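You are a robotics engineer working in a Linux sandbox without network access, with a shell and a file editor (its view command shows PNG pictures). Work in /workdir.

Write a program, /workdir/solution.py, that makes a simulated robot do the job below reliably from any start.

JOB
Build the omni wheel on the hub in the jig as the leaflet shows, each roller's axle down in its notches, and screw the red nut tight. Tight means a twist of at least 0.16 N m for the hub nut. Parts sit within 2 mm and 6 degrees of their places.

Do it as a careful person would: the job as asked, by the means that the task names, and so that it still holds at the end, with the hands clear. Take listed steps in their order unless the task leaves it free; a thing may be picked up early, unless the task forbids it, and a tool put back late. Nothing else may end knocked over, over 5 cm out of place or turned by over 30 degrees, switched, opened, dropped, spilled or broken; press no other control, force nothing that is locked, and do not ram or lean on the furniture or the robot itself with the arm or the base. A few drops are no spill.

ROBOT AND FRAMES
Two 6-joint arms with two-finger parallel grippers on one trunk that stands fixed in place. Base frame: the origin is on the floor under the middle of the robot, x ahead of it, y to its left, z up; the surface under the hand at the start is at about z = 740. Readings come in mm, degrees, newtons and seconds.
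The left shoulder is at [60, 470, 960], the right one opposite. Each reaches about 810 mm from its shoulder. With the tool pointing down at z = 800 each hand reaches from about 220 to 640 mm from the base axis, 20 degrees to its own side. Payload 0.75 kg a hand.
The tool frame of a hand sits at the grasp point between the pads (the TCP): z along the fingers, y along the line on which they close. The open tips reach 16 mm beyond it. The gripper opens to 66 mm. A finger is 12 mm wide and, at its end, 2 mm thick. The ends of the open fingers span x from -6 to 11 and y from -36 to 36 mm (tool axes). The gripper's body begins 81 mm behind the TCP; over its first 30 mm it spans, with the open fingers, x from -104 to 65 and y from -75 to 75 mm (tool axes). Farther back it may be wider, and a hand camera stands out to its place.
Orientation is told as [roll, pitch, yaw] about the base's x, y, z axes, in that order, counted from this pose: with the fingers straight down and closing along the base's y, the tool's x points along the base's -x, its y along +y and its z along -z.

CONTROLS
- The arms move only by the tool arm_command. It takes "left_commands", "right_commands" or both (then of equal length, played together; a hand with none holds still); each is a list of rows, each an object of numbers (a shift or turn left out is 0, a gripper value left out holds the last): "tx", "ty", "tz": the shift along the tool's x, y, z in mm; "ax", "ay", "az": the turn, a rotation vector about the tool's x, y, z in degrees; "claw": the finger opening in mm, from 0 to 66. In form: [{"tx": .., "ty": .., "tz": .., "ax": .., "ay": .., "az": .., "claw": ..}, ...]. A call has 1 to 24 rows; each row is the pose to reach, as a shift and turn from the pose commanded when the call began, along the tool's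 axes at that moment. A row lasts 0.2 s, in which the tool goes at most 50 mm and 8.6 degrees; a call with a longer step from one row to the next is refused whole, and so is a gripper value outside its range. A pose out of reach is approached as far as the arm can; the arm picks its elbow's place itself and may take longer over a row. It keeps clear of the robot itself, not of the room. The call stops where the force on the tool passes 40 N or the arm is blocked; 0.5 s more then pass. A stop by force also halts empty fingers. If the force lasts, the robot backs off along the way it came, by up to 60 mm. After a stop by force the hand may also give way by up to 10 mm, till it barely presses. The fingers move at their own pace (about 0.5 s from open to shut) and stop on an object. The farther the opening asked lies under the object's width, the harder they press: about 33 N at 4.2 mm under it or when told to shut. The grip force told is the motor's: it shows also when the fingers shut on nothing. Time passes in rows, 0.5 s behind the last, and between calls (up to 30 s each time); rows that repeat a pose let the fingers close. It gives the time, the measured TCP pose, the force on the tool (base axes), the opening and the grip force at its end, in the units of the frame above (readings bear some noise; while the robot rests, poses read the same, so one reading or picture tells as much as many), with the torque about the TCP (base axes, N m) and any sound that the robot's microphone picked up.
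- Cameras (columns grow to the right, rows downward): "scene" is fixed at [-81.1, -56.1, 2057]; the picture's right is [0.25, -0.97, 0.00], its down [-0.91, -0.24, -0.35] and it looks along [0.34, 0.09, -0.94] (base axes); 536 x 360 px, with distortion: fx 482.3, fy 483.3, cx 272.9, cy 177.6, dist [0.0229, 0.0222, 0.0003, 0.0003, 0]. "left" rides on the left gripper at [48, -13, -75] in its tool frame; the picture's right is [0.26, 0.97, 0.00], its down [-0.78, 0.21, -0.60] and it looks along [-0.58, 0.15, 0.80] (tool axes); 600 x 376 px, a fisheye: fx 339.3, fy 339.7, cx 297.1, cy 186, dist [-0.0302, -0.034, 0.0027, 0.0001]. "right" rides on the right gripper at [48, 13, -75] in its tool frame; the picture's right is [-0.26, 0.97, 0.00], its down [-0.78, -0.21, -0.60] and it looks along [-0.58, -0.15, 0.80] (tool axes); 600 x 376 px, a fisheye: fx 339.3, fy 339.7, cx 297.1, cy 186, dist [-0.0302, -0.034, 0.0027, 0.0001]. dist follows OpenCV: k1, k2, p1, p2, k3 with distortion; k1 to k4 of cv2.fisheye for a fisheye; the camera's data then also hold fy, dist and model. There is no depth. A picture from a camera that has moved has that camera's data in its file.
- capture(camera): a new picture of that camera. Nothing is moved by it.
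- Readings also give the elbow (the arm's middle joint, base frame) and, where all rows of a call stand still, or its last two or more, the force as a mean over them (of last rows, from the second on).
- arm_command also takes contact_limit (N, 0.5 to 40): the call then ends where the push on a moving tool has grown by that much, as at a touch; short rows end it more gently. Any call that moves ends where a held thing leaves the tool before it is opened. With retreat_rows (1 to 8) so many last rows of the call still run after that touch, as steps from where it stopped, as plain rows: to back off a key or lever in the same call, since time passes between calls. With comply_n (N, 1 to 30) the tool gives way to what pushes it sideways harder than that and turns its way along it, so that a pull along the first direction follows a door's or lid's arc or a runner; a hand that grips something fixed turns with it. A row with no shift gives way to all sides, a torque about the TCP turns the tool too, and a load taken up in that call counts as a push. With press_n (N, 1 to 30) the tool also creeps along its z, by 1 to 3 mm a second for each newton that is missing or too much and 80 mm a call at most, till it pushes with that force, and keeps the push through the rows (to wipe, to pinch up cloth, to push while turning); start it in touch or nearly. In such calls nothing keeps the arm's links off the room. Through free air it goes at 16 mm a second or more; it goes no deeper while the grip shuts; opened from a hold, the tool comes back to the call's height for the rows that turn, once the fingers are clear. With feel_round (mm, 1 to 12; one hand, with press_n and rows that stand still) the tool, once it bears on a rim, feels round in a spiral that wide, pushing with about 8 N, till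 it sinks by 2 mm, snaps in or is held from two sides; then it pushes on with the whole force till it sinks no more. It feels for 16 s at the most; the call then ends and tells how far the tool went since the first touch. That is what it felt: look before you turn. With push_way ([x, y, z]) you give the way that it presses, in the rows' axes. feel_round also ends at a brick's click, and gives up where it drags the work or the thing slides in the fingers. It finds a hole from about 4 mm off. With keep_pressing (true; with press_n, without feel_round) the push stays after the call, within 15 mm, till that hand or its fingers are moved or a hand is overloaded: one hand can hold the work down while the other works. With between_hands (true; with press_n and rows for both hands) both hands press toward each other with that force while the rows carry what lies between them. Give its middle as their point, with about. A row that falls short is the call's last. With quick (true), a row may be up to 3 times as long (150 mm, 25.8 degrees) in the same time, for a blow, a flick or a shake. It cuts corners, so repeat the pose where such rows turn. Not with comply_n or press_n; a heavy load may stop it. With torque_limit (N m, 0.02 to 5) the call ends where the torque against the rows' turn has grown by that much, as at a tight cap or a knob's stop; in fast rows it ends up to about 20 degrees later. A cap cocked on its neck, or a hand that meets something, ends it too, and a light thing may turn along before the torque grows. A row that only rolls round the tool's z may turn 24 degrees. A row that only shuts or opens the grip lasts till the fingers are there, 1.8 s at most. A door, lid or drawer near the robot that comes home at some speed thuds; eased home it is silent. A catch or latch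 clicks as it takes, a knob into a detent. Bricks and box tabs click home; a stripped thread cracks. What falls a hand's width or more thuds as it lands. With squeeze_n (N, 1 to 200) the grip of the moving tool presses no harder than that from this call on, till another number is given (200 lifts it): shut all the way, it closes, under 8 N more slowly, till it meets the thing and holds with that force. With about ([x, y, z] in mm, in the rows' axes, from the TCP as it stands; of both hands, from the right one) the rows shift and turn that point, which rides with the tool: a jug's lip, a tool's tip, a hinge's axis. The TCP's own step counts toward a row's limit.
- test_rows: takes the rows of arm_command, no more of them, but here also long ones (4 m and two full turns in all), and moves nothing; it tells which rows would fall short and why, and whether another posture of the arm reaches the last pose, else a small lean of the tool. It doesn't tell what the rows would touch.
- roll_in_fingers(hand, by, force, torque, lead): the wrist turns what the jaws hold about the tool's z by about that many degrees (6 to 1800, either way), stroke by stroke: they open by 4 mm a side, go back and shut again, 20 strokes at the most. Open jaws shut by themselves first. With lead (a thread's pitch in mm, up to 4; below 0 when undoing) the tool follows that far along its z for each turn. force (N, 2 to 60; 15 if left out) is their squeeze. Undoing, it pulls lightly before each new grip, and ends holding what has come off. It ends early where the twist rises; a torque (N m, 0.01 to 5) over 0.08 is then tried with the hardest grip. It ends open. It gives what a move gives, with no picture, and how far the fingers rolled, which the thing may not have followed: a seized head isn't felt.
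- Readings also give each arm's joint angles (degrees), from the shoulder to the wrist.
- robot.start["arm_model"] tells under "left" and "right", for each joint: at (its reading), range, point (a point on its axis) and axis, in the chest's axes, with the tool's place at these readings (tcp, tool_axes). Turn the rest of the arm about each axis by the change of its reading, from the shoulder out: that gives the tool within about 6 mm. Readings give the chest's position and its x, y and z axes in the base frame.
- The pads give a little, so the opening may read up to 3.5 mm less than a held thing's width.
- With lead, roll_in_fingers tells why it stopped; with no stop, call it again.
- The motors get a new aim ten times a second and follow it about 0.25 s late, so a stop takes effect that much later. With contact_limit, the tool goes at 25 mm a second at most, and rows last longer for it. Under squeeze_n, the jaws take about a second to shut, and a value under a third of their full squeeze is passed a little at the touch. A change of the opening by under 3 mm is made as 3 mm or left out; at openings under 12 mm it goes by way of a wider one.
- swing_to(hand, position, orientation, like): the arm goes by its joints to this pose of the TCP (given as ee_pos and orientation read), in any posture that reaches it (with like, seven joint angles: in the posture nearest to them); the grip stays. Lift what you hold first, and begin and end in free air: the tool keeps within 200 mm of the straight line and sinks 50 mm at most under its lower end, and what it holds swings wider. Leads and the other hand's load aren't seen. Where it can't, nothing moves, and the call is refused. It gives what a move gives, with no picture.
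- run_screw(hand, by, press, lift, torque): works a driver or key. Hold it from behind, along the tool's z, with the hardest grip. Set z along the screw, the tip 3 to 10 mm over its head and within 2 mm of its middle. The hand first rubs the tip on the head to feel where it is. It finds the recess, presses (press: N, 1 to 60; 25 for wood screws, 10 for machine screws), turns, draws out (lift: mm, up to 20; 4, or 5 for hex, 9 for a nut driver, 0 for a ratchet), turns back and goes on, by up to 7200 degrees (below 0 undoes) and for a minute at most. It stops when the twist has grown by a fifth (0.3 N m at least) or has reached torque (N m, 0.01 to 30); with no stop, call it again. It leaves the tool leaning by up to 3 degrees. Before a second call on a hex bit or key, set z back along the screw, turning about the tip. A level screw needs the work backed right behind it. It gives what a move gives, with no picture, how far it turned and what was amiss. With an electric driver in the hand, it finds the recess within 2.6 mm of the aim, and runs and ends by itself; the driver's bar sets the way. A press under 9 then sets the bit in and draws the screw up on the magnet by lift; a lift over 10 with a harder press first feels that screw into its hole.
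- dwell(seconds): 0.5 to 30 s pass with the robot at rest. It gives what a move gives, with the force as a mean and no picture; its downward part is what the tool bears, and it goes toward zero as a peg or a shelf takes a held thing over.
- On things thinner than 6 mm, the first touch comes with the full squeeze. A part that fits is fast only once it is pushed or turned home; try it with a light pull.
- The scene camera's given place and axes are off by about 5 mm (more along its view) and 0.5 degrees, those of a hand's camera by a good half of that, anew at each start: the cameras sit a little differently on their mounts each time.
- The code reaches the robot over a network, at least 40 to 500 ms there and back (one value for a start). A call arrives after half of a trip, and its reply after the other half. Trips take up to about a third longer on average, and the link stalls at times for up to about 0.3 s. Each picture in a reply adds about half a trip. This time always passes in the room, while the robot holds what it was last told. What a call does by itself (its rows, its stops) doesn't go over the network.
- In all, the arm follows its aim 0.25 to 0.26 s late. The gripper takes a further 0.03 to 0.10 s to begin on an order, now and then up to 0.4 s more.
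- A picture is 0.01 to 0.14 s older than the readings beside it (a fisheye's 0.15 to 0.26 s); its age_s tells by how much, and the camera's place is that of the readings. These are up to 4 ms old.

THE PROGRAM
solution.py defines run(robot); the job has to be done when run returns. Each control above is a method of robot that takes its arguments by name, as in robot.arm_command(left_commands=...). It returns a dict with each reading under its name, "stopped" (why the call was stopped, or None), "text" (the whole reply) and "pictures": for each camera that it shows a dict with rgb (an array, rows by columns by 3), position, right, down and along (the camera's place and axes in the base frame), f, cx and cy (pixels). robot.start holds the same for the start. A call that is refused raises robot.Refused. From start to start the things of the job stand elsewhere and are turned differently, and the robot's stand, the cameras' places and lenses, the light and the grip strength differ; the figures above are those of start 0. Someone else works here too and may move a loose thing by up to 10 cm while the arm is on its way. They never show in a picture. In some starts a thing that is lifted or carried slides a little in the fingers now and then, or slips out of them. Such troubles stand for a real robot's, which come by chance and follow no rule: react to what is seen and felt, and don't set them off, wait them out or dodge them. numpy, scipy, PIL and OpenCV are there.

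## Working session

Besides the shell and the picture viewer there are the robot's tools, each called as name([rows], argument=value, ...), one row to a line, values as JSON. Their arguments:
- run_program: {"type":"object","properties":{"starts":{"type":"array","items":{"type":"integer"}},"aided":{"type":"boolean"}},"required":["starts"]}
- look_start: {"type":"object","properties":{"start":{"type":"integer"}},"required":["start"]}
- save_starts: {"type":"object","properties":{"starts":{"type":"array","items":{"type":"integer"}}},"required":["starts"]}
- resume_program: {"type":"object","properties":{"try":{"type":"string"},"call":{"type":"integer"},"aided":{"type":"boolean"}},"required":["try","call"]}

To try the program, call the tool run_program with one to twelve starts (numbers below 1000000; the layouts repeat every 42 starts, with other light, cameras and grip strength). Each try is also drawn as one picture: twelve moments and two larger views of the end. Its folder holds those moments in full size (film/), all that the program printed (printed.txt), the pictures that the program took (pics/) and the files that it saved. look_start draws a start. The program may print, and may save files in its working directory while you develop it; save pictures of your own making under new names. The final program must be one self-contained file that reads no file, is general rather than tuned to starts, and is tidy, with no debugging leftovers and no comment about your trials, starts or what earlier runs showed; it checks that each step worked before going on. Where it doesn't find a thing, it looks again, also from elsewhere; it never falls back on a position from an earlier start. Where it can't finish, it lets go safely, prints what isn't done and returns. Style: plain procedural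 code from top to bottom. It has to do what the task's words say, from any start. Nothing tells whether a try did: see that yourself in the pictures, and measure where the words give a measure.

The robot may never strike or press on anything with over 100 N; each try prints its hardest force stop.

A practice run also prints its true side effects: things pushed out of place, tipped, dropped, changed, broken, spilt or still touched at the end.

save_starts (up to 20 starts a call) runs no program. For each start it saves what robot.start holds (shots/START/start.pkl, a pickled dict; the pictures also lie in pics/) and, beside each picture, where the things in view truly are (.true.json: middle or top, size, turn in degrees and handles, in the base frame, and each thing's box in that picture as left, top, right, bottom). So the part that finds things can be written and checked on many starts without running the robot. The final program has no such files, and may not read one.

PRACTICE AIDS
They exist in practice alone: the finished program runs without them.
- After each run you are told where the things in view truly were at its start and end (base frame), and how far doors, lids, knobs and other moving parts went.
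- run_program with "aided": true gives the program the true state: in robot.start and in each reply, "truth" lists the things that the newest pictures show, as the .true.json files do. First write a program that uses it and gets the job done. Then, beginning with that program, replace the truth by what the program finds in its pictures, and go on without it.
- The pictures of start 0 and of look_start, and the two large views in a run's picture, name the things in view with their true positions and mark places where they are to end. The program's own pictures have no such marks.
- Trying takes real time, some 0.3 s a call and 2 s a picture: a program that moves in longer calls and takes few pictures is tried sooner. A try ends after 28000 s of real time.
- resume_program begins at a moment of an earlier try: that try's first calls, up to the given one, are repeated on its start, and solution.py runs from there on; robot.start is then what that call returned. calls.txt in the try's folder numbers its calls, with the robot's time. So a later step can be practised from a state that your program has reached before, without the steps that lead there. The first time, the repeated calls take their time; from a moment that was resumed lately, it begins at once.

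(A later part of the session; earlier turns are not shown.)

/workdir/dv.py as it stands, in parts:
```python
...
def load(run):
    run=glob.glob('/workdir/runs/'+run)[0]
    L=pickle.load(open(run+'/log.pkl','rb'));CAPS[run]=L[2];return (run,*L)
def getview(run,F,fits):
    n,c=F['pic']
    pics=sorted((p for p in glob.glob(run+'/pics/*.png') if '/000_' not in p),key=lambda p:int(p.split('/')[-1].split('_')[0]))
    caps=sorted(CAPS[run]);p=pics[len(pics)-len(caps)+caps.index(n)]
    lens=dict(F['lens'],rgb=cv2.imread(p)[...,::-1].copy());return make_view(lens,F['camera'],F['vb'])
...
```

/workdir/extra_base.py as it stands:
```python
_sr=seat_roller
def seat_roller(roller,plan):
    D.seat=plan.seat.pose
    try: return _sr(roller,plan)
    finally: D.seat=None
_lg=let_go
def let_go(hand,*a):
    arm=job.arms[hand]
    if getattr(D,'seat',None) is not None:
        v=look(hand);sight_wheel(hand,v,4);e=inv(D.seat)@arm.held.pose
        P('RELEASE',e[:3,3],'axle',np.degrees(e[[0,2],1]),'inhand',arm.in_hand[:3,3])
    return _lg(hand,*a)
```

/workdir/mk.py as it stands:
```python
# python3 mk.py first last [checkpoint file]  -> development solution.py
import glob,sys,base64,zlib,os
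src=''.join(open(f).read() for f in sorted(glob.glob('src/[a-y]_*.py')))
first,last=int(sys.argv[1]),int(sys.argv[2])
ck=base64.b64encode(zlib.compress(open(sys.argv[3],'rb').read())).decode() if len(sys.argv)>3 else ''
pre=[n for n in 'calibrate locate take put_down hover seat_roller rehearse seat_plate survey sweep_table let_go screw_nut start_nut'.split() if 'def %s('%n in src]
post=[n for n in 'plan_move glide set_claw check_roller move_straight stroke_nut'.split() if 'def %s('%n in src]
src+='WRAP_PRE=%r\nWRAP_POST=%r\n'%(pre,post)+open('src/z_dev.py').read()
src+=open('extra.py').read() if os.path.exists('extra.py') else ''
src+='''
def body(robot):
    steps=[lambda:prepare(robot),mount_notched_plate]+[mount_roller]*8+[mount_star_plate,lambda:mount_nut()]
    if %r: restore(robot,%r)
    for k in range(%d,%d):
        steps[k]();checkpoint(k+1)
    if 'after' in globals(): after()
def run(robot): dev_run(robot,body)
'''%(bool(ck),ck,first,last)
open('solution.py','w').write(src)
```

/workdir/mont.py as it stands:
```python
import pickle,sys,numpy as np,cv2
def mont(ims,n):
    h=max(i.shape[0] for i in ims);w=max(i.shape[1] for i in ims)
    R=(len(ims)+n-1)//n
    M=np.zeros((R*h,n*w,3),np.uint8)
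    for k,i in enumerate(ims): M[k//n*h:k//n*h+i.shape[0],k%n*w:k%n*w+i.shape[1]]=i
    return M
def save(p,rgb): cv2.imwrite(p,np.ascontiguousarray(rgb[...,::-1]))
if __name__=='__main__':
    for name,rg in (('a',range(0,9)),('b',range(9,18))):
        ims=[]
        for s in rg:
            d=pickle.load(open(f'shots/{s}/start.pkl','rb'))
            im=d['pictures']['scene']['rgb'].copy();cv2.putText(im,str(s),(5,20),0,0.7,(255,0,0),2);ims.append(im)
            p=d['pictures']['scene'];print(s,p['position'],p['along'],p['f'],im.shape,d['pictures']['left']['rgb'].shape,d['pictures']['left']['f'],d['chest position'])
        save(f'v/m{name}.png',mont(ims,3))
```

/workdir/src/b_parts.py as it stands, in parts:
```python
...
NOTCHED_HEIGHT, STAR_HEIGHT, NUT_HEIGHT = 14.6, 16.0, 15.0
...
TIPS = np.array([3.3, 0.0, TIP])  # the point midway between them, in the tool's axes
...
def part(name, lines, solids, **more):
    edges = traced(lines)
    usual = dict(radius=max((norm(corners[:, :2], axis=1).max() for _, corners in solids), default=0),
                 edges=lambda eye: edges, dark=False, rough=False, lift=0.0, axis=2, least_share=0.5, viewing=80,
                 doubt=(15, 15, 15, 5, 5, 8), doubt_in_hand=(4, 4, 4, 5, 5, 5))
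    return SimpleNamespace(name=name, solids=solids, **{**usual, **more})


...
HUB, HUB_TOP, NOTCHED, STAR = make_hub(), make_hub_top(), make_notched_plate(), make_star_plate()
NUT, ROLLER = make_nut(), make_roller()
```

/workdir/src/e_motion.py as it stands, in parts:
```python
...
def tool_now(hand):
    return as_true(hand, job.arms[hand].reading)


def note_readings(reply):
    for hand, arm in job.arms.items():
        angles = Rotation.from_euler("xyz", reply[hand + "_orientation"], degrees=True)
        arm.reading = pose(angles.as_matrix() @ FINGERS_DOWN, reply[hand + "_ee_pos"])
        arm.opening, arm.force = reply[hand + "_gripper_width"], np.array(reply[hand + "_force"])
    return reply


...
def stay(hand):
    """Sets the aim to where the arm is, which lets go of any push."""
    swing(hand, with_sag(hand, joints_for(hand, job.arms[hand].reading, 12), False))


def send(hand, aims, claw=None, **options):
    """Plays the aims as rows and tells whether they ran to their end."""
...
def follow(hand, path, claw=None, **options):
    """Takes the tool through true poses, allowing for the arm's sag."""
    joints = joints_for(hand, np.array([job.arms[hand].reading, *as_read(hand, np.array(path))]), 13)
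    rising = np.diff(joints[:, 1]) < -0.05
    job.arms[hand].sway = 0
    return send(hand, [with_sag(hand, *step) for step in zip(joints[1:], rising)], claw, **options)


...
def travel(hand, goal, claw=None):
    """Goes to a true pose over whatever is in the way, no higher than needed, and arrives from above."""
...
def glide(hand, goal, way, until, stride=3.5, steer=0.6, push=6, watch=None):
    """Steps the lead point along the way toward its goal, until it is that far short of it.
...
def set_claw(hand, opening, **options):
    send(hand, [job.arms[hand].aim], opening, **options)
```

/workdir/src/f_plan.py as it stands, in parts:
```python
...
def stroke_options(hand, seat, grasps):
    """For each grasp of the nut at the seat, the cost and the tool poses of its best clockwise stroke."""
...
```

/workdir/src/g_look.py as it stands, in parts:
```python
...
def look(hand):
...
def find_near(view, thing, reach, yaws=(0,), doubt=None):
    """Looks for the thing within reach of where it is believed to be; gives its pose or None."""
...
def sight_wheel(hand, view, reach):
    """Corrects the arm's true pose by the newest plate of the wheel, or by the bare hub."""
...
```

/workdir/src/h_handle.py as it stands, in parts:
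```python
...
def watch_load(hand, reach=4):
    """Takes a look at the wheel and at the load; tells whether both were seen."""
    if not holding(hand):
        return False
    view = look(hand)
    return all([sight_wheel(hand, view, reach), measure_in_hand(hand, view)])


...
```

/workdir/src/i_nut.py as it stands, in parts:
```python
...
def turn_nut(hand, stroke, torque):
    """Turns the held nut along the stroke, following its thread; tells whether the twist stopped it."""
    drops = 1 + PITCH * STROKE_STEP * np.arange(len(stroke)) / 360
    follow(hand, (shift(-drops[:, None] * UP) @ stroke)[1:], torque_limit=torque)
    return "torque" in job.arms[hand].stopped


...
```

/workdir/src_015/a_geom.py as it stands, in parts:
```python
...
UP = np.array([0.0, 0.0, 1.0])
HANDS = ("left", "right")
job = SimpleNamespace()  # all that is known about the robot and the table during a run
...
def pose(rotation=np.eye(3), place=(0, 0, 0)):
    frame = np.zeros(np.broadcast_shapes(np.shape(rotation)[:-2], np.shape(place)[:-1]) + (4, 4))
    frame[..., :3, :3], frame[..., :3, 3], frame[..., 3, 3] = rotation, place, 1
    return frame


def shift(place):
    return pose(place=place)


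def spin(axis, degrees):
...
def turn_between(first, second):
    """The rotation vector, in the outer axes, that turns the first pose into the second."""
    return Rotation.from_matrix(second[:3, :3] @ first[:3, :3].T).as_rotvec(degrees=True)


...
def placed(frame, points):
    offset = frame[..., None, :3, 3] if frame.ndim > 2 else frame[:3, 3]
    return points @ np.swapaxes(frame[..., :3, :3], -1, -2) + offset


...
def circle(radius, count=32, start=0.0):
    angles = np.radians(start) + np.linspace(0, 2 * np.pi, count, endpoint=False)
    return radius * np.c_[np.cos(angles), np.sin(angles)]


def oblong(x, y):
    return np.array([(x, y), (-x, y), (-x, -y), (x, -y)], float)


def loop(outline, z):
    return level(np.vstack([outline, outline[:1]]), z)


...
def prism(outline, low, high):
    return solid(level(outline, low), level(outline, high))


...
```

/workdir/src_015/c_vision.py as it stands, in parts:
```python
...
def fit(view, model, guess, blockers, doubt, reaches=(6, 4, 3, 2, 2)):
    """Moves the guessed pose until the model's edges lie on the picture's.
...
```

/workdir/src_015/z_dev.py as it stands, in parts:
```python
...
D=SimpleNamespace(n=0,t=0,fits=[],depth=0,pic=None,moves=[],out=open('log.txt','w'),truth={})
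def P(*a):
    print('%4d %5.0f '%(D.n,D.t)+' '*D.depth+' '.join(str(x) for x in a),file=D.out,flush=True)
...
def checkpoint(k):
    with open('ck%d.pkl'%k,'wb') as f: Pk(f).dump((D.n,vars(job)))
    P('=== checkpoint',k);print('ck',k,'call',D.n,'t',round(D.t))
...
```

```bash
cd /workdir && cp extra_base.py extra.py && cat >> extra.py <<'E'
def tr(tag):
    r=job.robot.capture(camera=H);T=r['truth']['things'] if isinstance(r['truth'],dict) else r['truth']
    P('TRUTH',tag,[(t['centre'],t['yaw'],t['tilt'],t['foot_top_z']) for t in T if t['name'] in('hub nut','wheel hub')])
def st():
    r=D.moves[-1][3];P('   F',r[H+'_force'],r[H+'_wrist_torque'],'open',r[H+'_gripper_width'],r['stopped'],[l for l in r['text'].split('\n') if not l.startswith(('left','right','time_s','chest'))])
def mount_nut():
    global H
    seat=job.top.pose@shift(UP*STAR_HEIGHT);D.seat=seat
    H=hand=[h for h in HANDS if job.arms[h].held][0];arm=job.arms[hand];nut=arm.held
    c,strokes=stroke_options(hand,shift(UP*(nut.pose-seat)[2,3])@seat,NUT.grasps);stroke=strokes[c.argmin()]
    for i in range(8):
        checkpoint(30+i)
        a=arm.reading;turn_nut(hand,stroke,0.3);stop=arm.stopped;P('stopped',stop,turn_between(a,arm.reading));st();watch_load(hand);P('off',(inv(seat)@nut.pose)[:3,3]);tr(i)
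        set_claw(hand,50);arm.held=None;tr('open')
        follow(hand,[shift(UP*18)@tool_now(hand)]);travel(hand,shift(UP*16)@stroke[0],50);v=look(hand);sight_wheel(hand,v,6);nut.pose=find_near(v,nut,4);P('nut',(inv(seat)@nut.pose)[:3,3])
        c,strokes=stroke_options(hand,shift(UP*((nut.pose-seat)[2,3]+1.4))@seat,NUT.grasps);stroke=strokes[c.argmin()];P(c.argmin(),c.min(),len(stroke))
        glide(hand,placed(stroke[0],TIPS),-UP,0.3,stride=4);set_claw(hand,0,squeeze_n=15);arm.held=nut;arm.in_hand=inv(tool_now(hand))@nut.pose
        if stop: break
    checkpoint(40)
    for sq in (15,200):
        set_claw(hand,0,squeeze_n=sq)
        for k in range(12):
            c=shift(placed(arm.aim,arm.in_hand[:3,3]));R=pose(arm.turn.T)
            send(hand,[c@R@spin('z',-6)@inv(R)@inv(c)@arm.aim]);st();tr(k)
E
python3 mk.py 11 12 runs/018_start0/ck21.pkl
```

```text
(no output)
```

resume_program(try="018_start0", call=764, aided=true)

```text
start 0: the program ran to its end; ended at 1266 s after 125 calls; force stops 0; side effects: omni nut is still touched; picture: runs/019_start0/film.png
truly, at the start (base frame, mm): notched plate middle [354.0, -203.0, 747.0], turned -7.0 degrees; star plate middle [511.0, -94.0, 748.0], turned 75.0 degrees; rubber roller middle [399.0, 320.0, 752.0], turned -122.0 degrees; rubber roller middle [576.0, 162.0, 752.0], turned 13.0 degrees; rubber roller middle [362.0, -50.0, 752.0], turned 2.0 degrees; rubber roller middle [278.0, 309.0, 752.0], turned -11.0 degrees; rubber roller middle [307.0, -5.0, 752.0], turned 162.0 degrees; rubber roller middle [418.0, 219.0, 761.0], turned 142.0 degrees; rubber roller middle [527.0, 77.0, 752.0], turned 63.0 degrees; rubber roller middle [647.0, 276.0, 752.0], turned -48.0 degrees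; hub nut middle [287.0, -59.0, 747.0], turned -79.0 degrees; wheel hub middle [440.0, 30.0, 782.0], turned -90.0 degrees; parts board middle [430.0, 205.0, 746.0], turned -90.0 degrees; red lead middle [393.0, -415.0, 743.0]; red plug middle [486.0, -391.0, 746.0], turned -90.0 degrees; red plug middle [486.0, -439.0, 746.0], turned -90.0 degrees
truly, at the end (base frame, mm): notched plate middle [440.0, 30.0, 779.0], turned -90.0 degrees; star plate middle [440.0, 30.0, 795.0], turned 90.0 degrees; rubber roller middle [390.0, 29.0, 784.0], turned -180.0 degrees; rubber roller middle [474.0, 66.0, 784.0], turned 45.0 degrees; rubber roller middle [475.0, -4.0, 784.0], turned -45.0 degrees; rubber roller middle [439.0, 80.0, 784.0], turned 90.0 degrees; rubber roller middle [439.0, -19.0, 784.0], turned 90.0 degrees; rubber roller middle [405.0, -5.0, 784.0], turned 45.0 degrees; rubber roller middle [404.0, 65.0, 784.0], turned 135.0 degrees; hub nut middle [440.0, 30.0, 812.0], turned 124.0 degrees; wheel hub middle [440.0, 30.0, 782.0], turned -89.0 degrees; parts board middle [430.0, 205.0, 746.0], turned -90.0 degrees; leaflet middle [732.0, -52.0, 873.0], turned -86.0 degrees; black lead middle [388.0, -520.0, 743.0]; red lead middle [393.0, -415.0, 743.0]; black plug middle [487.0, -544.0, 746.0], turned -90.0 degrees
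ck 30 call 764 t 0
ck 31 call 784 t 1116
ck 32 call 803 t 1158
ck 33 call 824 t 1201
ck 40 call 838 t 1224
ck 12 call 889 t 1266
```

```bash
cd /workdir && cat runs/019_start0/log.txt | grep -v "fit star\|fit nut\|nudge" | cut -c1-250
```

```text
 764     0 === checkpoint 30
 768  1088 stopped  [-0.9 -1.  30.7]
 768  1088    F [9.9, -10.7, 7.5] [0.09, 0.21, 0.1] open 28.9 None []
 769  1088 off [-1.  -0.1  3.2]
 770  1088 TRUTH 0 [([440.0, 30.0, 814.0], -15.0, 0, [807.0, 822.0]), ([440.0, 30.0, 782.0], -91.0, 0, [747.0, 816.0])]
 771  1091 set_claw left 50 -> None
 772  1091 TRUTH open [([440.0, 30.0, 814.0], -15.0, 0, [807.0, 822.0]), ([440.0, 30.0, 782.0], -91.0, 0, [747.0, 816.0])]
 777  1108 travel left <[435.2  32.1 841.6] y-66.8 t0.0> err [ 0.4 -0.6  1.7] [-0.  -0.2 -0.2] j [ -50.   67.   29.    3.   84. -163.] True
 778  1108 nut [-0.4  0.3  3.3]
 778  1108 9 1.0698433637971712 56
 783  1114 glide left [436.5  29.  810.5] [-0. -0. -1.] 0.3 -> -0.5
 784  1116 set_claw left 0 -> None
 784  1116 === checkpoint 31
 788  1132 stopped  [-1.  -1.3 30.6]
 788  1132    F [-10.0, 12.0, 1.0] [-0.18, -0.19, 0.04] open 28.9 None []
 789  1132 off [-0.8  0.2  1.6]
 790  1132 TRUTH 1 [([441.0, 30.0, 813.0], 31.0, 1, [805.0, 821.0]), ([440.0, 30.0, 782.0], -91.0, 1, [747.0, 817.0])]
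 791  1135 set_claw left 50 -> None
 792  1135 TRUTH open [([440.0, 30.0, 813.0], 31.0, 0, [805.0, 820.0]), ([440.0, 30.0, 782.0], -91.0, 0, [747.0, 816.0])]
 797  1151 travel left <[435.2  32.1 841.8] y-66.8 t0.0> err [-0.7 -1.2  1.2] [-0.2 -0.3 -0.2] j [ -50.   67.   29.    2.   84. -162.] True
 798  1151 nut [-0.5  0.5  2.1]
 798  1151 9 1.0635406334845396 56
 802  1156 glide left [436.5  29.  809.3] [-0. -0. -1.] 0.3 -> 0.5
 803  1158 set_claw left 0 -> None
 803  1158 === checkpoint 32
 807  1173 stopped  [-2.8 -2.6 33.1]
 807  1173    F [9.9, -11.2, 0.5] [0.0, 0.02, 0.26] open 28.2 None []
 808  1173 off [-1.3  0.8  1.2]
 809  1173 TRUTH 2 [([437.0, 33.0, 813.0], 123.0, 4, [804.0, 822.0]), ([439.0, 31.0, 783.0], -90.0, 4, [746.0, 820.0])]
 810  1176 set_claw left 50 -> None
 811  1176 TRUTH open [([440.0, 30.0, 812.0], 123.0, 0, [804.0, 819.0]), ([440.0, 30.0, 782.0], -90.0, 0, [747.0, 816.0])]
 816  1192 travel left <[435.2  32.1 840.6] y-66.8 t0.0> err [ 1.1 -1.3  1.4] [-0.5 -0.3  0.1] j [ -50.   61.   41.    3.   74. -164.] True
 817  1192 nut [-0.5  0.2  0.7]
 817  1192 9 1.0360478437016745 56
 823  1199 glide left [436.5  29.  807.9] [-0. -0. -1.] 0.3 -> -2.1
 824  1201 set_claw left 0 -> None
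 824  1201 === checkpoint 33
 825  1206 !! arm_command stopped in row 15 (left hand): the held thing left the tool; the commanded pose is now the measured one []
 826  1208 stopped stopped in row 15 (left hand): the held thing left the tool; the commanded pose is now the measured one [  7.    2.2 -77.5]
 826  1208    F [-10.6, 13.2, 2.6] [0.01, 0.08, 0.03] open 0.0 None []
 826  1208 off [-0.5  0.2  0.7]
 827  1208 TRUTH 3 [([440.0, 30.0, 812.0], 124.0, 0, [804.0, 819.0]), ([440.0, 30.0, 782.0], -90.0, 0, [747.0, 816.0])]
 828  1210 set_claw left 50 -> None
 829  1210 TRUTH open [([440.0, 30.0, 812.0], 124.0, 0, [804.0, 819.0]), ([440.0, 30.0, 782.0], -90.0, 0, [747.0, 816.0])]
 831  1216 travel left <[435.2  32.1 839.2] y-66.8 t0.0> err [ 1.8 -0.3  2. ] [0.  0.1 0.2] j [ -50.   67.   30.    2.   83. -163.] True
 832  1216 nut [-0.7  0.8  1. ]
 832  1216 9 1.040142649278528 56
 837  1221 glide left [436.5  29.  808.2] [-0. -0. -1.] 0.3 -> -1.1
 838  1224 set_claw left 0 -> None
 838  1224 === checkpoint 40
 839  1224 set_claw left 0 -> None
 840  1226    F [-13.1, 16.3, 0.3] [-0.13, -0.19, -0.06] open 29.9 None []
 841  1226 TRUTH 0 [([440.0, 30.0, 812.0], 124.0, 0, [804.0, 819.0]), ([440.0, 30.0, 782.0], -90.0, 0, [747.0, 816.0])]
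 842  1228    F [-13.6, 16.5, 0.0] [-0.09, -0.37, 0.04] open 28.9 None []
 843  1228 TRUTH 1 [([440.0, 30.0, 812.0], 123.0, 0, [804.0, 819.0]), ([440.0, 30.0, 782.0], -90.0, 0, [747.0, 816.0])]
 844  1229    F [-8.4, 8.7, 0.5] [-0.05, -0.19, 0.31] open 28.9 None []
 845  1229 TRUTH 2 [([440.0, 30.0, 812.0], 121.0, 0, [804.0, 819.0]), ([440.0, 30.0, 782.0], -92.0, 0, [747.0, 816.0])]
 846  1231    F [-12.4, 15.1, 1.1] [-0.23, -0.15, 0.36] open 29.6 None []
 847  1231 TRUTH 3 [([440.0, 30.0, 812.0], 121.0, 0, [804.0, 819.0]), ([440.0, 30.0, 782.0], -92.0, 0, [747.0, 816.0])]
 848  1233    F [-17.3, 20.5, 0.8] [-0.14, -0.21, 0.29] open 30.3 None []
 849  1233 TRUTH 4 [([440.0, 30.0, 812.0], 121.0, 0, [804.0, 819.0]), ([440.0, 30.0, 782.0], -92.0, 0, [747.0, 816.0])]
 850  1235    F [-8.4, 10.2, 3.3] [-0.1, -0.13, 0.26] open 30.9 None []
 851  1235 TRUTH 5 [([440.0, 30.0, 812.0], 121.0, 0, [804.0, 819.0]), ([440.0, 30.0, 782.0], -92.0, 0, [747.0, 816.0])]
 852  1237    F [-17.5, 21.8, 1.4] [-0.17, -0.1, 0.01] open 29.2 None []
 853  1237 TRUTH 6 [([440.0, 29.0, 812.0], 123.0, 1, [804.0, 820.0]), ([440.0, 29.0, 782.0], -91.0, 1, [747.0, 817.0])]
 854  1239    F [-18.0, 22.8, 3.3] [-0.2, -0.07, 0.11] open 28.6 None []
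 855  1239 TRUTH 7 [([440.0, 28.0, 812.0], 123.0, 2, [804.0, 821.0]), ([440.0, 29.0, 782.0], -91.0, 2, [747.0, 818.0])]
 856  1240    F [2.0, -0.1, 6.8] [0.25, 0.2, 0.12] open 28.2 None []
 857  1240 TRUTH 8 [([440.0, 28.0, 812.0], 123.0, 2, [804.0, 821.0]), ([440.0, 29.0, 782.0], -91.0, 2, [747.0, 818.0])]
 858  1242    F [-15.9, 22.7, 0.7] [-0.04, -0.22, 0.04] open 27.2 None []
 859  1242 TRUTH 9 [([440.0, 28.0, 813.0], 123.0, 2, [804.0, 821.0]), ([440.0, 29.0, 782.0], -90.0, 2, [747.0, 818.0])]
 860  1244 !! arm_command stopped in row 1 (left hand): the held thing left the tool; the commanded pose is now the measured one []
 861  1245    F [5.6, -6.2, 4.1] [0.15, 0.21, 0.03] open 0.0 None []
 862  1245 TRUTH 10 [([440.0, 30.0, 812.0], 123.0, 0, [804.0, 819.0]), ([440.0, 30.0, 782.0], -90.0, 0, [747.0, 816.0])]
 863  1246    F [-12.5, 14.4, -0.1] [-0.08, -0.09, 0.02] open 0.0 None []
 864  1246 TRUTH 11 [([440.0, 30.0, 812.0], 123.0, 0, [804.0, 819.0]), ([440.0, 30.0, 782.0], -90.0, 0, [747.0, 816.0])]
 865  1248 set_claw left 0 -> None
 866  1249    F [-11.3, 11.8, 0.8] [-0.12, -0.16, 0.0] open 0.0 None []
 867  1249 TRUTH 0 [([440.0, 30.0, 812.0], 123.0, 0, [804.0, 819.0]), ([440.0, 30.0, 782.0], -90.0, 0, [747.0, 816.0])]
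 868  1250    F [-16.1, 17.7, 1.0] [-0.23, -0.06, 0.0] open 0.0 None []
 869  1250 TRUTH 1 [([440.0, 30.0, 812.0], 123.0, 0, [804.0, 819.0]), ([440.0, 30.0, 782.0], -90.0, 0, [747.0, 816.0])]
 870  1252    F [-7.7, 8.3, 2.0] [0.14, 0.21, 0.06] open 0.0 None []
 871  1252 TRUTH 2 [([440.0, 30.0, 812.0], 123.0, 0, [804.0, 819.0]), ([440.0, 30.0, 782.0], -90.0, 0, [747.0, 816.0])]
 872  1253    F [-16.4, 18.2, 0.8] [-0.26, -0.1, -0.01] open 0.0 None []
 873  1253 TRUTH 3 [([440.0, 30.0, 812.0], 123.0, 0, [804.0, 819.0]), ([440.0, 30.0, 782.0], -90.0, 0, [747.0, 816.0])]
 874  1255    F [-0.6, 1.6, 0.7] [0.14, 0.13, 0.03] open 0.0 None []
 875  1255 TRUTH 4 [([440.0, 30.0, 812.0], 124.0, 0, [804.0, 819.0]), ([440.0, 30.0, 782.0], -90.0, 0, [747.0, 816.0])]
 876  1256    F [-1.0, 2.7, 2.3] [0.18, 0.14, 0.02] open 0.0 None []
 877  1256 TRUTH 5 [([440.0, 30.0, 812.0], 124.0, 0, [804.0, 819.0]), ([440.0, 30.0, 782.0], -89.0, 0, [747.0, 816.0])]
 878  1258    F [-14.2, 14.3, 1.6] [-0.11, -0.07, 0.02] open 0.0 None []
 879  1258 TRUTH 6 [([440.0, 30.0, 812.0], 124.0, 0, [804.0, 819.0]), ([440.0, 30.0, 782.0], -89.0, 0, [747.0, 816.0])]
 880  1260    F [-1.2, 3.1, 1.5] [0.02, 0.18, 0.04] open 0.0 None []
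 881  1260 TRUTH 7 [([440.0, 30.0, 812.0], 124.0, 0, [804.0, 819.0]), ([440.0, 30.0, 782.0], -89.0, 0, [747.0, 816.0])]
 882  1261    F [6.8, -5.0, 2.7] [0.13, 0.2, 0.03] open 0.0 None []
 883  1261 TRUTH 8 [([440.0, 30.0, 812.0], 124.0, 0, [804.0, 819.0]), ([440.0, 30.0, 782.0], -89.0, 0, [747.0, 816.0])]
 884  1263    F [-11.3, 12.4, 1.9] [0.04, 0.05, 0.01] open 0.0 None []
 885  1263 TRUTH 9 [([440.0, 30.0, 812.0], 124.0, 0, [804.0, 819.0]), ([440.0, 30.0, 782.0], -89.0, 0, [747.0, 816.0])]
 886  1264    F [-8.3, 10.8, 1.3] [0.03, 0.06, 0.02] open 0.0 None []
 887  1264 TRUTH 10 [([440.0, 30.0, 812.0], 124.0, 0, [804.0, 819.0]), ([440.0, 30.0, 782.0], -89.0, 0, [747.0, 816.0])]
 888  1266    F [9.5, -9.8, 2.7] [0.13, 0.25, 0.04] open 0.0 None []
 889  1266 TRUTH 11 [([440.0, 30.0, 812.0], 124.0, 0, [804.0, 819.0]), ([440.0, 30.0, 782.0], -89.0, 0, [747.0, 816.0])]
 889  1266 === checkpoint 12
```

```bash
cd /workdir && python3 - <<'E'
import json
for t in json.load(open('shots/0/pics/000_scene.true.json'))['things']:
    if t['name'] in('star plate','notched plate','hub nut','wheel hub'): print(t)
E
cp extra_base.py extra.py && cat >> extra.py <<'E'
def tr(tag):
    r=job.robot.capture(camera=H);T=r['truth']['things'] if isinstance(r['truth'],dict) else r['truth']
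    P('TRUTH',tag,[(t['centre'],t['yaw'],t['tilt'],t['foot_top_z']) for t in T if t['name'] in('hub nut','wheel hub','star plate','notched plate')])
def st():
    r=D.moves[-1][3];P('   F',r[H+'_force'],r[H+'_wrist_torque'],'open',r[H+'_gripper_width'],r[H+'_gripper_force'],r[H+'_joint angles'][6],r['stopped'],[l for l in r['text'].split('\n') if not l.startswith(('left','right','time_s','chest'))])
def mount_nut():
    global H
    seat=job.top.pose@shift(UP*STAR_HEIGHT);D.seat=seat
    H=hand=[h for h in HANDS if job.arms[h].held][0];arm=job.arms[hand];nut=arm.held
    set_claw(hand,0,squeeze_n=200);st();tr('a')
    for lim in (0.2,0.3,0.45,0.6,0.9):
        c=shift(placed(arm.aim,arm.in_hand[:3,3]));R=pose(arm.turn.T);a=arm.aim
        path=[c@R@spin('z',-k)@inv(R)@inv(c)@a for k in np.arange(3,33,3)]
        rows=[]
        for aim in path:
            ch=inv(a)@aim;rows.append(dict(zip(("tx","ty","tz","ax","ay","az"),np.r_[ch[:3,3],Rotation.from_matrix(ch[:3,:3]).as_rotvec(degrees=True)].tolist())))
        r=note_readings(job.robot.arm_command(**{hand+'_commands':rows},torque_limit=lim));P(lim);st();tr('b');stay(hand);st()
E
python3 mk.py 11 12 runs/019_start0/ck33.pkl
```

```text
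{'name': 'notched plate', 'centre': [354.0, -203.0, 747.0], 'size': [117.0, 117.0, 15.0], 'yaw': -7.0, 'tilt': 0, 'foot_top_z': [740.0, 755.0], 'box': [341, 193, 384, 236]}
{'name': 'star plate', 'centre': [511.0, -94.0, 748.0], 'size': [117.0, 117.0, 17.0], 'yaw': 75.0, 'tilt': 0, 'foot_top_z': [740.0, 757.0], 'box': [316, 138, 350, 174]}
{'name': 'hub nut', 'centre': [287.0, -59.0, 747.0], 'size': [32.0, 32.0, 15.0], 'yaw': -79.0, 'tilt': 0, 'foot_top_z': [740.0, 755.0], 'box': [301, 217, 313, 229]}
{'name': 'wheel hub', 'centre': [440.0, 30.0, 782.0], 'size': [48.0, 48.0, 69.0], 'yaw': -90.0, 'tilt': 0, 'foot_top_z': [747.0, 816.0], 'box': [282, 156, 298, 172]}
```

resume_program(try="019_start0", call=824, aided=true)

```text
start 0: the program ran to its end; ended at 1222 s after 17 calls; force stops 0; side effects: omni nut is still touched; picture: runs/020_start0/film.png
truly, at the start (base frame, mm): notched plate middle [354.0, -203.0, 747.0], turned -7.0 degrees; star plate middle [511.0, -94.0, 748.0], turned 75.0 degrees; rubber roller middle [399.0, 320.0, 752.0], turned -122.0 degrees; rubber roller middle [576.0, 162.0, 752.0], turned 13.0 degrees; rubber roller middle [362.0, -50.0, 752.0], turned 2.0 degrees; rubber roller middle [278.0, 309.0, 752.0], turned -11.0 degrees; rubber roller middle [307.0, -5.0, 752.0], turned 162.0 degrees; rubber roller middle [418.0, 219.0, 761.0], turned 142.0 degrees; rubber roller middle [527.0, 77.0, 752.0], turned 63.0 degrees; rubber roller middle [647.0, 276.0, 752.0], turned -48.0 degrees; hub nut middle [287.0, -59.0, 747.0], turned -79.0 degrees; wheel hub middle [440.0, 30.0, 782.0], turned -90.0 degrees; parts board middle [430.0, 205.0, 746.0], turned -90.0 degrees; red lead middle [393.0, -415.0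, 743.0]; red plug middle [486.0, -391.0, 746.0], turned -90.0 degrees; red plug middle [486.0, -439.0, 746.0], turned -90.0 degrees
truly, at the end (base frame, mm): notched plate middle [440.0, 30.0, 779.0], turned -90.0 degrees; star plate middle [440.0, 30.0, 795.0], turned 89.0 degrees; rubber roller middle [391.0, 29.0, 784.0], turned 180.0 degrees; rubber roller middle [476.0, -5.0, 784.0], turned -45.0 degrees; rubber roller middle [440.0, 79.0, 784.0], turned 90.0 degrees; rubber roller middle [440.0, -21.0, 784.0], turned 90.0 degrees; rubber roller middle [406.0, -5.0, 784.0], turned 45.0 degrees; rubber roller middle [490.0, 30.0, 784.0], turned 0.0 degrees; rubber roller middle [405.0, 65.0, 784.0], turned 135.0 degrees; hub nut middle [440.0, 30.0, 812.0], turned 123.0 degrees; wheel hub middle [440.0, 30.0, 782.0], turned -90.0 degrees; parts board middle [430.0, 205.0, 746.0], turned -90.0 degrees; leaflet middle [732.0, -52.0, 873.0], turned -86.0 degrees; black lead middle [388.0, -520.0, 743.0]; red lead middle [393.0, -415.0, 743.0]; black plug middle [487.0, -544.0, 746.0], turned -90.0 degrees
ck 12 call 841 t 1221
```

```bash
cd /workdir && cat runs/020_start0/log.txt | cut -c1-420
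```

```text
 825  1202 set_claw left 0 -> None
 825  1202    F [-8.6, 9.5, 2.3] [-0.2, -0.14, -0.05] open 30.3 32.2 163.4 None []
 826  1202 TRUTH a [([440.0, 30.0, 779.0], -90.0, 0, [772.0, 787.0]), ([440.0, 30.0, 795.0], 90.0, 0, [787.0, 804.0]), ([440.0, 30.0, 812.0], 124.0, 0, [804.0, 819.0]), ([440.0, 30.0, 782.0], -90.0, 0, [747.0, 816.0])]
 827  1205 !! arm_command stopped in row 7 (left hand): the torque grew by the amount asked; the commanded pose is now the measured one []
 827  1205 0.2
 827  1205    F [5.7, -7.6, 1.6] [0.24, 0.07, -0.06] open 28.6 32.3 146.8 stopped in row 7 (left hand): the torque grew by the amount asked; the commanded pose is now the measured one ['stopped in row 7 (left hand): the torque grew by the amount asked; the commanded pose is now the measured one']
 828  1205 TRUTH b [([440.0, 30.0, 779.0], -93.0, 0, [772.0, 787.0]), ([440.0, 30.0, 795.0], 87.0, 0, [787.0, 804.0]), ([440.0, 30.0, 812.0], 122.0, 0, [804.0, 819.0]), ([440.0, 30.0, 782.0], -91.0, 0, [747.0, 816.0])]
 829  1206    F [2.2, -3.1, 6.8] [0.22, 0.26, 0.02] open 28.6 32.7 146.8 None []
 830  1208 !! arm_command stopped in row 3 (left hand): the torque grew by the amount asked; the commanded pose is now the measured one []
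 830  1208 0.3
 830  1208    F [10.8, -12.5, 2.3] [0.17, 0.27, -0.08] open 28.9 33.3 145.3 stopped in row 3 (left hand): the torque grew by the amount asked; the commanded pose is now the measured one ['stopped in row 3 (left hand): the torque grew by the amount asked; the commanded pose is now the measured one']
 831  1208 TRUTH b [([440.0, 30.0, 779.0], -93.0, 0, [772.0, 787.0]), ([440.0, 30.0, 795.0], 87.0, 0, [787.0, 804.0]), ([440.0, 30.0, 812.0], 122.0, 0, [804.0, 819.0]), ([440.0, 30.0, 782.0], -92.0, 0, [747.0, 816.0])]
 832  1209    F [3.6, -4.2, 6.9] [0.24, 0.27, 0.02] open 28.6 33.0 145.4 None []
 833  1211 !! arm_command stopped in row 4 (left hand): the torque grew by the amount asked; the commanded pose is now the measured one []
 833  1211 0.45
 833  1211    F [8.9, -9.1, 2.5] [0.23, 0.13, 0.0] open 28.9 33.3 143.3 stopped in row 4 (left hand): the torque grew by the amount asked; the commanded pose is now the measured one ['stopped in row 4 (left hand): the torque grew by the amount asked; the commanded pose is now the measured one']
 834  1211 TRUTH b [([440.0, 30.0, 779.0], -93.0, 0, [772.0, 787.0]), ([440.0, 30.0, 795.0], 87.0, 0, [787.0, 804.0]), ([440.0, 30.0, 812.0], 121.0, 0, [804.0, 819.0]), ([440.0, 30.0, 782.0], -92.0, 0, [747.0, 816.0])]
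 835  1212    F [2.6, -2.8, 6.5] [0.14, 0.22, 0.06] open 28.9 33.1 143.4 None []
 836  1216 0.6
 836  1216    F [-16.9, 21.2, 4.8] [-0.13, -0.17, 0.11] open 23.1 27.2 113.6 None []
 837  1216 TRUTH b [([441.0, 29.0, 781.0], -91.0, 3, [768.0, 793.0]), ([442.0, 28.0, 797.0], 89.0, 3, [783.0, 810.0]), ([442.0, 27.0, 813.0], 123.0, 4, [804.0, 822.0]), ([441.0, 29.0, 783.0], -90.0, 4, [746.0, 820.0])]
 838  1217 !! swing_to stopped (left hand): the held thing left the tool; the commanded pose is now the measured one []
 838  1217    F [7.6, -7.7, 1.5] [0.21, 0.12, -0.03] open 0.0 25.2 111.3 stopped (left hand): the held thing left the tool; the commanded pose is now the measured one ['stopped (left hand): the held thing left the tool; the commanded pose is now the measured one']
 839  1220 0.9
 839  1220    F [-15.5, 16.7, 1.1] [-0.22, -0.13, 0.04] open 0.0 25.3 81.7 None []
 840  1220 TRUTH b [([440.0, 30.0, 779.0], -90.0, 0, [772.0, 787.0]), ([440.0, 30.0, 795.0], 89.0, 0, [787.0, 804.0]), ([440.0, 30.0, 812.0], 123.0, 0, [804.0, 819.0]), ([440.0, 30.0, 782.0], -90.0, 0, [747.0, 816.0])]
 841  1221    F [1.4, -1.9, 3.7] [0.2, 0.18, 0.02] open 0.0 25.0 81.6 None []
 841  1221 === checkpoint 12
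```

```bash
cd /workdir && cat > e16.py <<'E'
from dv import *
V=[]
for r in ('015_start0','016*','018*'):
    run,fits,_,_=load(r)
    Fs=[F for F in fits if F['model']=='star plate' and F['share']>.75]
    V+=[(getview(run,F,fits),F) for F in (Fs if r.startswith('015') else Fs[:1])]
print(len(V))
for v,F in V:
    p=fit(v,STAR,F['pose'],F['blockers'],STAR.doubt).pose
    row=[]
    for nm,L in (('boss',[loop(circle(17,64),16)]),('hole',[loop(oblong(8.15,8.15),16)])):
        m=part('b',L,STAR.solids);r=fit(v,m,p,F['blockers'],(.02,.02,3,.01,.01,.01),(3,2,2));row.append((nm,r.count,round(r.share,2),round(float(16+(inv(p)@r.pose)[2,3]),2)))
    print(F['pic'],round(F['share'],2),row)
V=[]
for r in ('018*','019*'):
    run,fits,_,_=load(r)
    for k in (702,720,740,759,778,798,817,832):
        Fs=[F for F in fits if F['pic'][0]==k]
        if len(Fs)>1: V.append((getview(run,Fs[0],fits),Fs[0],Fs[-1],k))
for R in (15.5,15.6,15.7,15.8):
  m=part('n',[loop(circle(R,64),15),loop(circle(R,64),5.7),loop(circle(5.4,32),15)],[prism(circle(R,32),5.7,15)]);o=[]
  for v,S,N,k in V:
    seat=S['pose']@shift(UP*16);g=seat@shift(UP*(N['pose'][2,3]-S['guess'][2,3]-16))
    r=fit(v,m,g,[],(15,15,15,1,1,.01));r2=fit(v,m,g,[],(.05,.05,15,.1,.1,.01));o.append(np.r_[(inv(seat)@r.pose)[:3,3],r.share,(inv(seat)@r2.pose)[2,3],r2.share])
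  print(R,np.mean(o,0),np.array(o)[:,4], placed(inv(seat),v.camera[:3,3]))
E
python3 e16.py
```

```text
8
(518, 'right') 0.92 [('boss', 64, 1.0, 15.81), ('hole', 32, 1.0, 15.95)]
(524, 'right') 0.92 [('boss', 56, 0.88, 15.91), ('hole', 32, 1.0, 15.96)]
(526, 'right') 0.86 [('boss', 47, 0.73, 15.97), ('hole', 32, 1.0, 15.98)]
(536, 'right') 0.84 [('boss', 59, 0.92, 15.93), ('hole', 32, 1.0, 15.98)]
(538, 'right') 0.75 [('boss', 56, 0.88, 15.95), ('hole', 32, 1.0, 16.01)]
(556, 'right') 0.87 [('boss', 53, 0.83, 15.84), ('hole', 24, 1.0, 15.9)]
(579, 'left') 0.86 [('boss', 26, 0.84, 16.1), ('hole', 0, 0.0, 16.0)]
(582, 'left') 0.86 [('boss', 33, 0.85, 15.94), ('hole', 19, 1.0, 15.97)]
15.5 [-0.8   1.06  5.52  0.77  3.53  0.54] [ 7.93  6.64  5.27  3.71  3.12  1.5   0.26 -0.19] [-27.96  37.45 114.2 ]
15.6 [-0.66  0.85  5.01  0.77  3.41  0.57] [ 7.85  6.55  5.23  3.6   2.96  1.35  0.01 -0.29] [-27.96  37.45 114.2 ]
15.7 [-0.5   0.63  4.47  0.76  3.24  0.57] [ 7.59  6.32  5.1   3.45  2.81  1.24 -0.18 -0.4 ] [-27.96  37.45 114.2 ]
15.8 [-0.35  0.42  3.93  0.76  3.06  0.65] [ 7.38  6.09  4.86  3.27  2.7   1.12 -0.39 -0.54] [-27.96  37.45 114.2 ]
```

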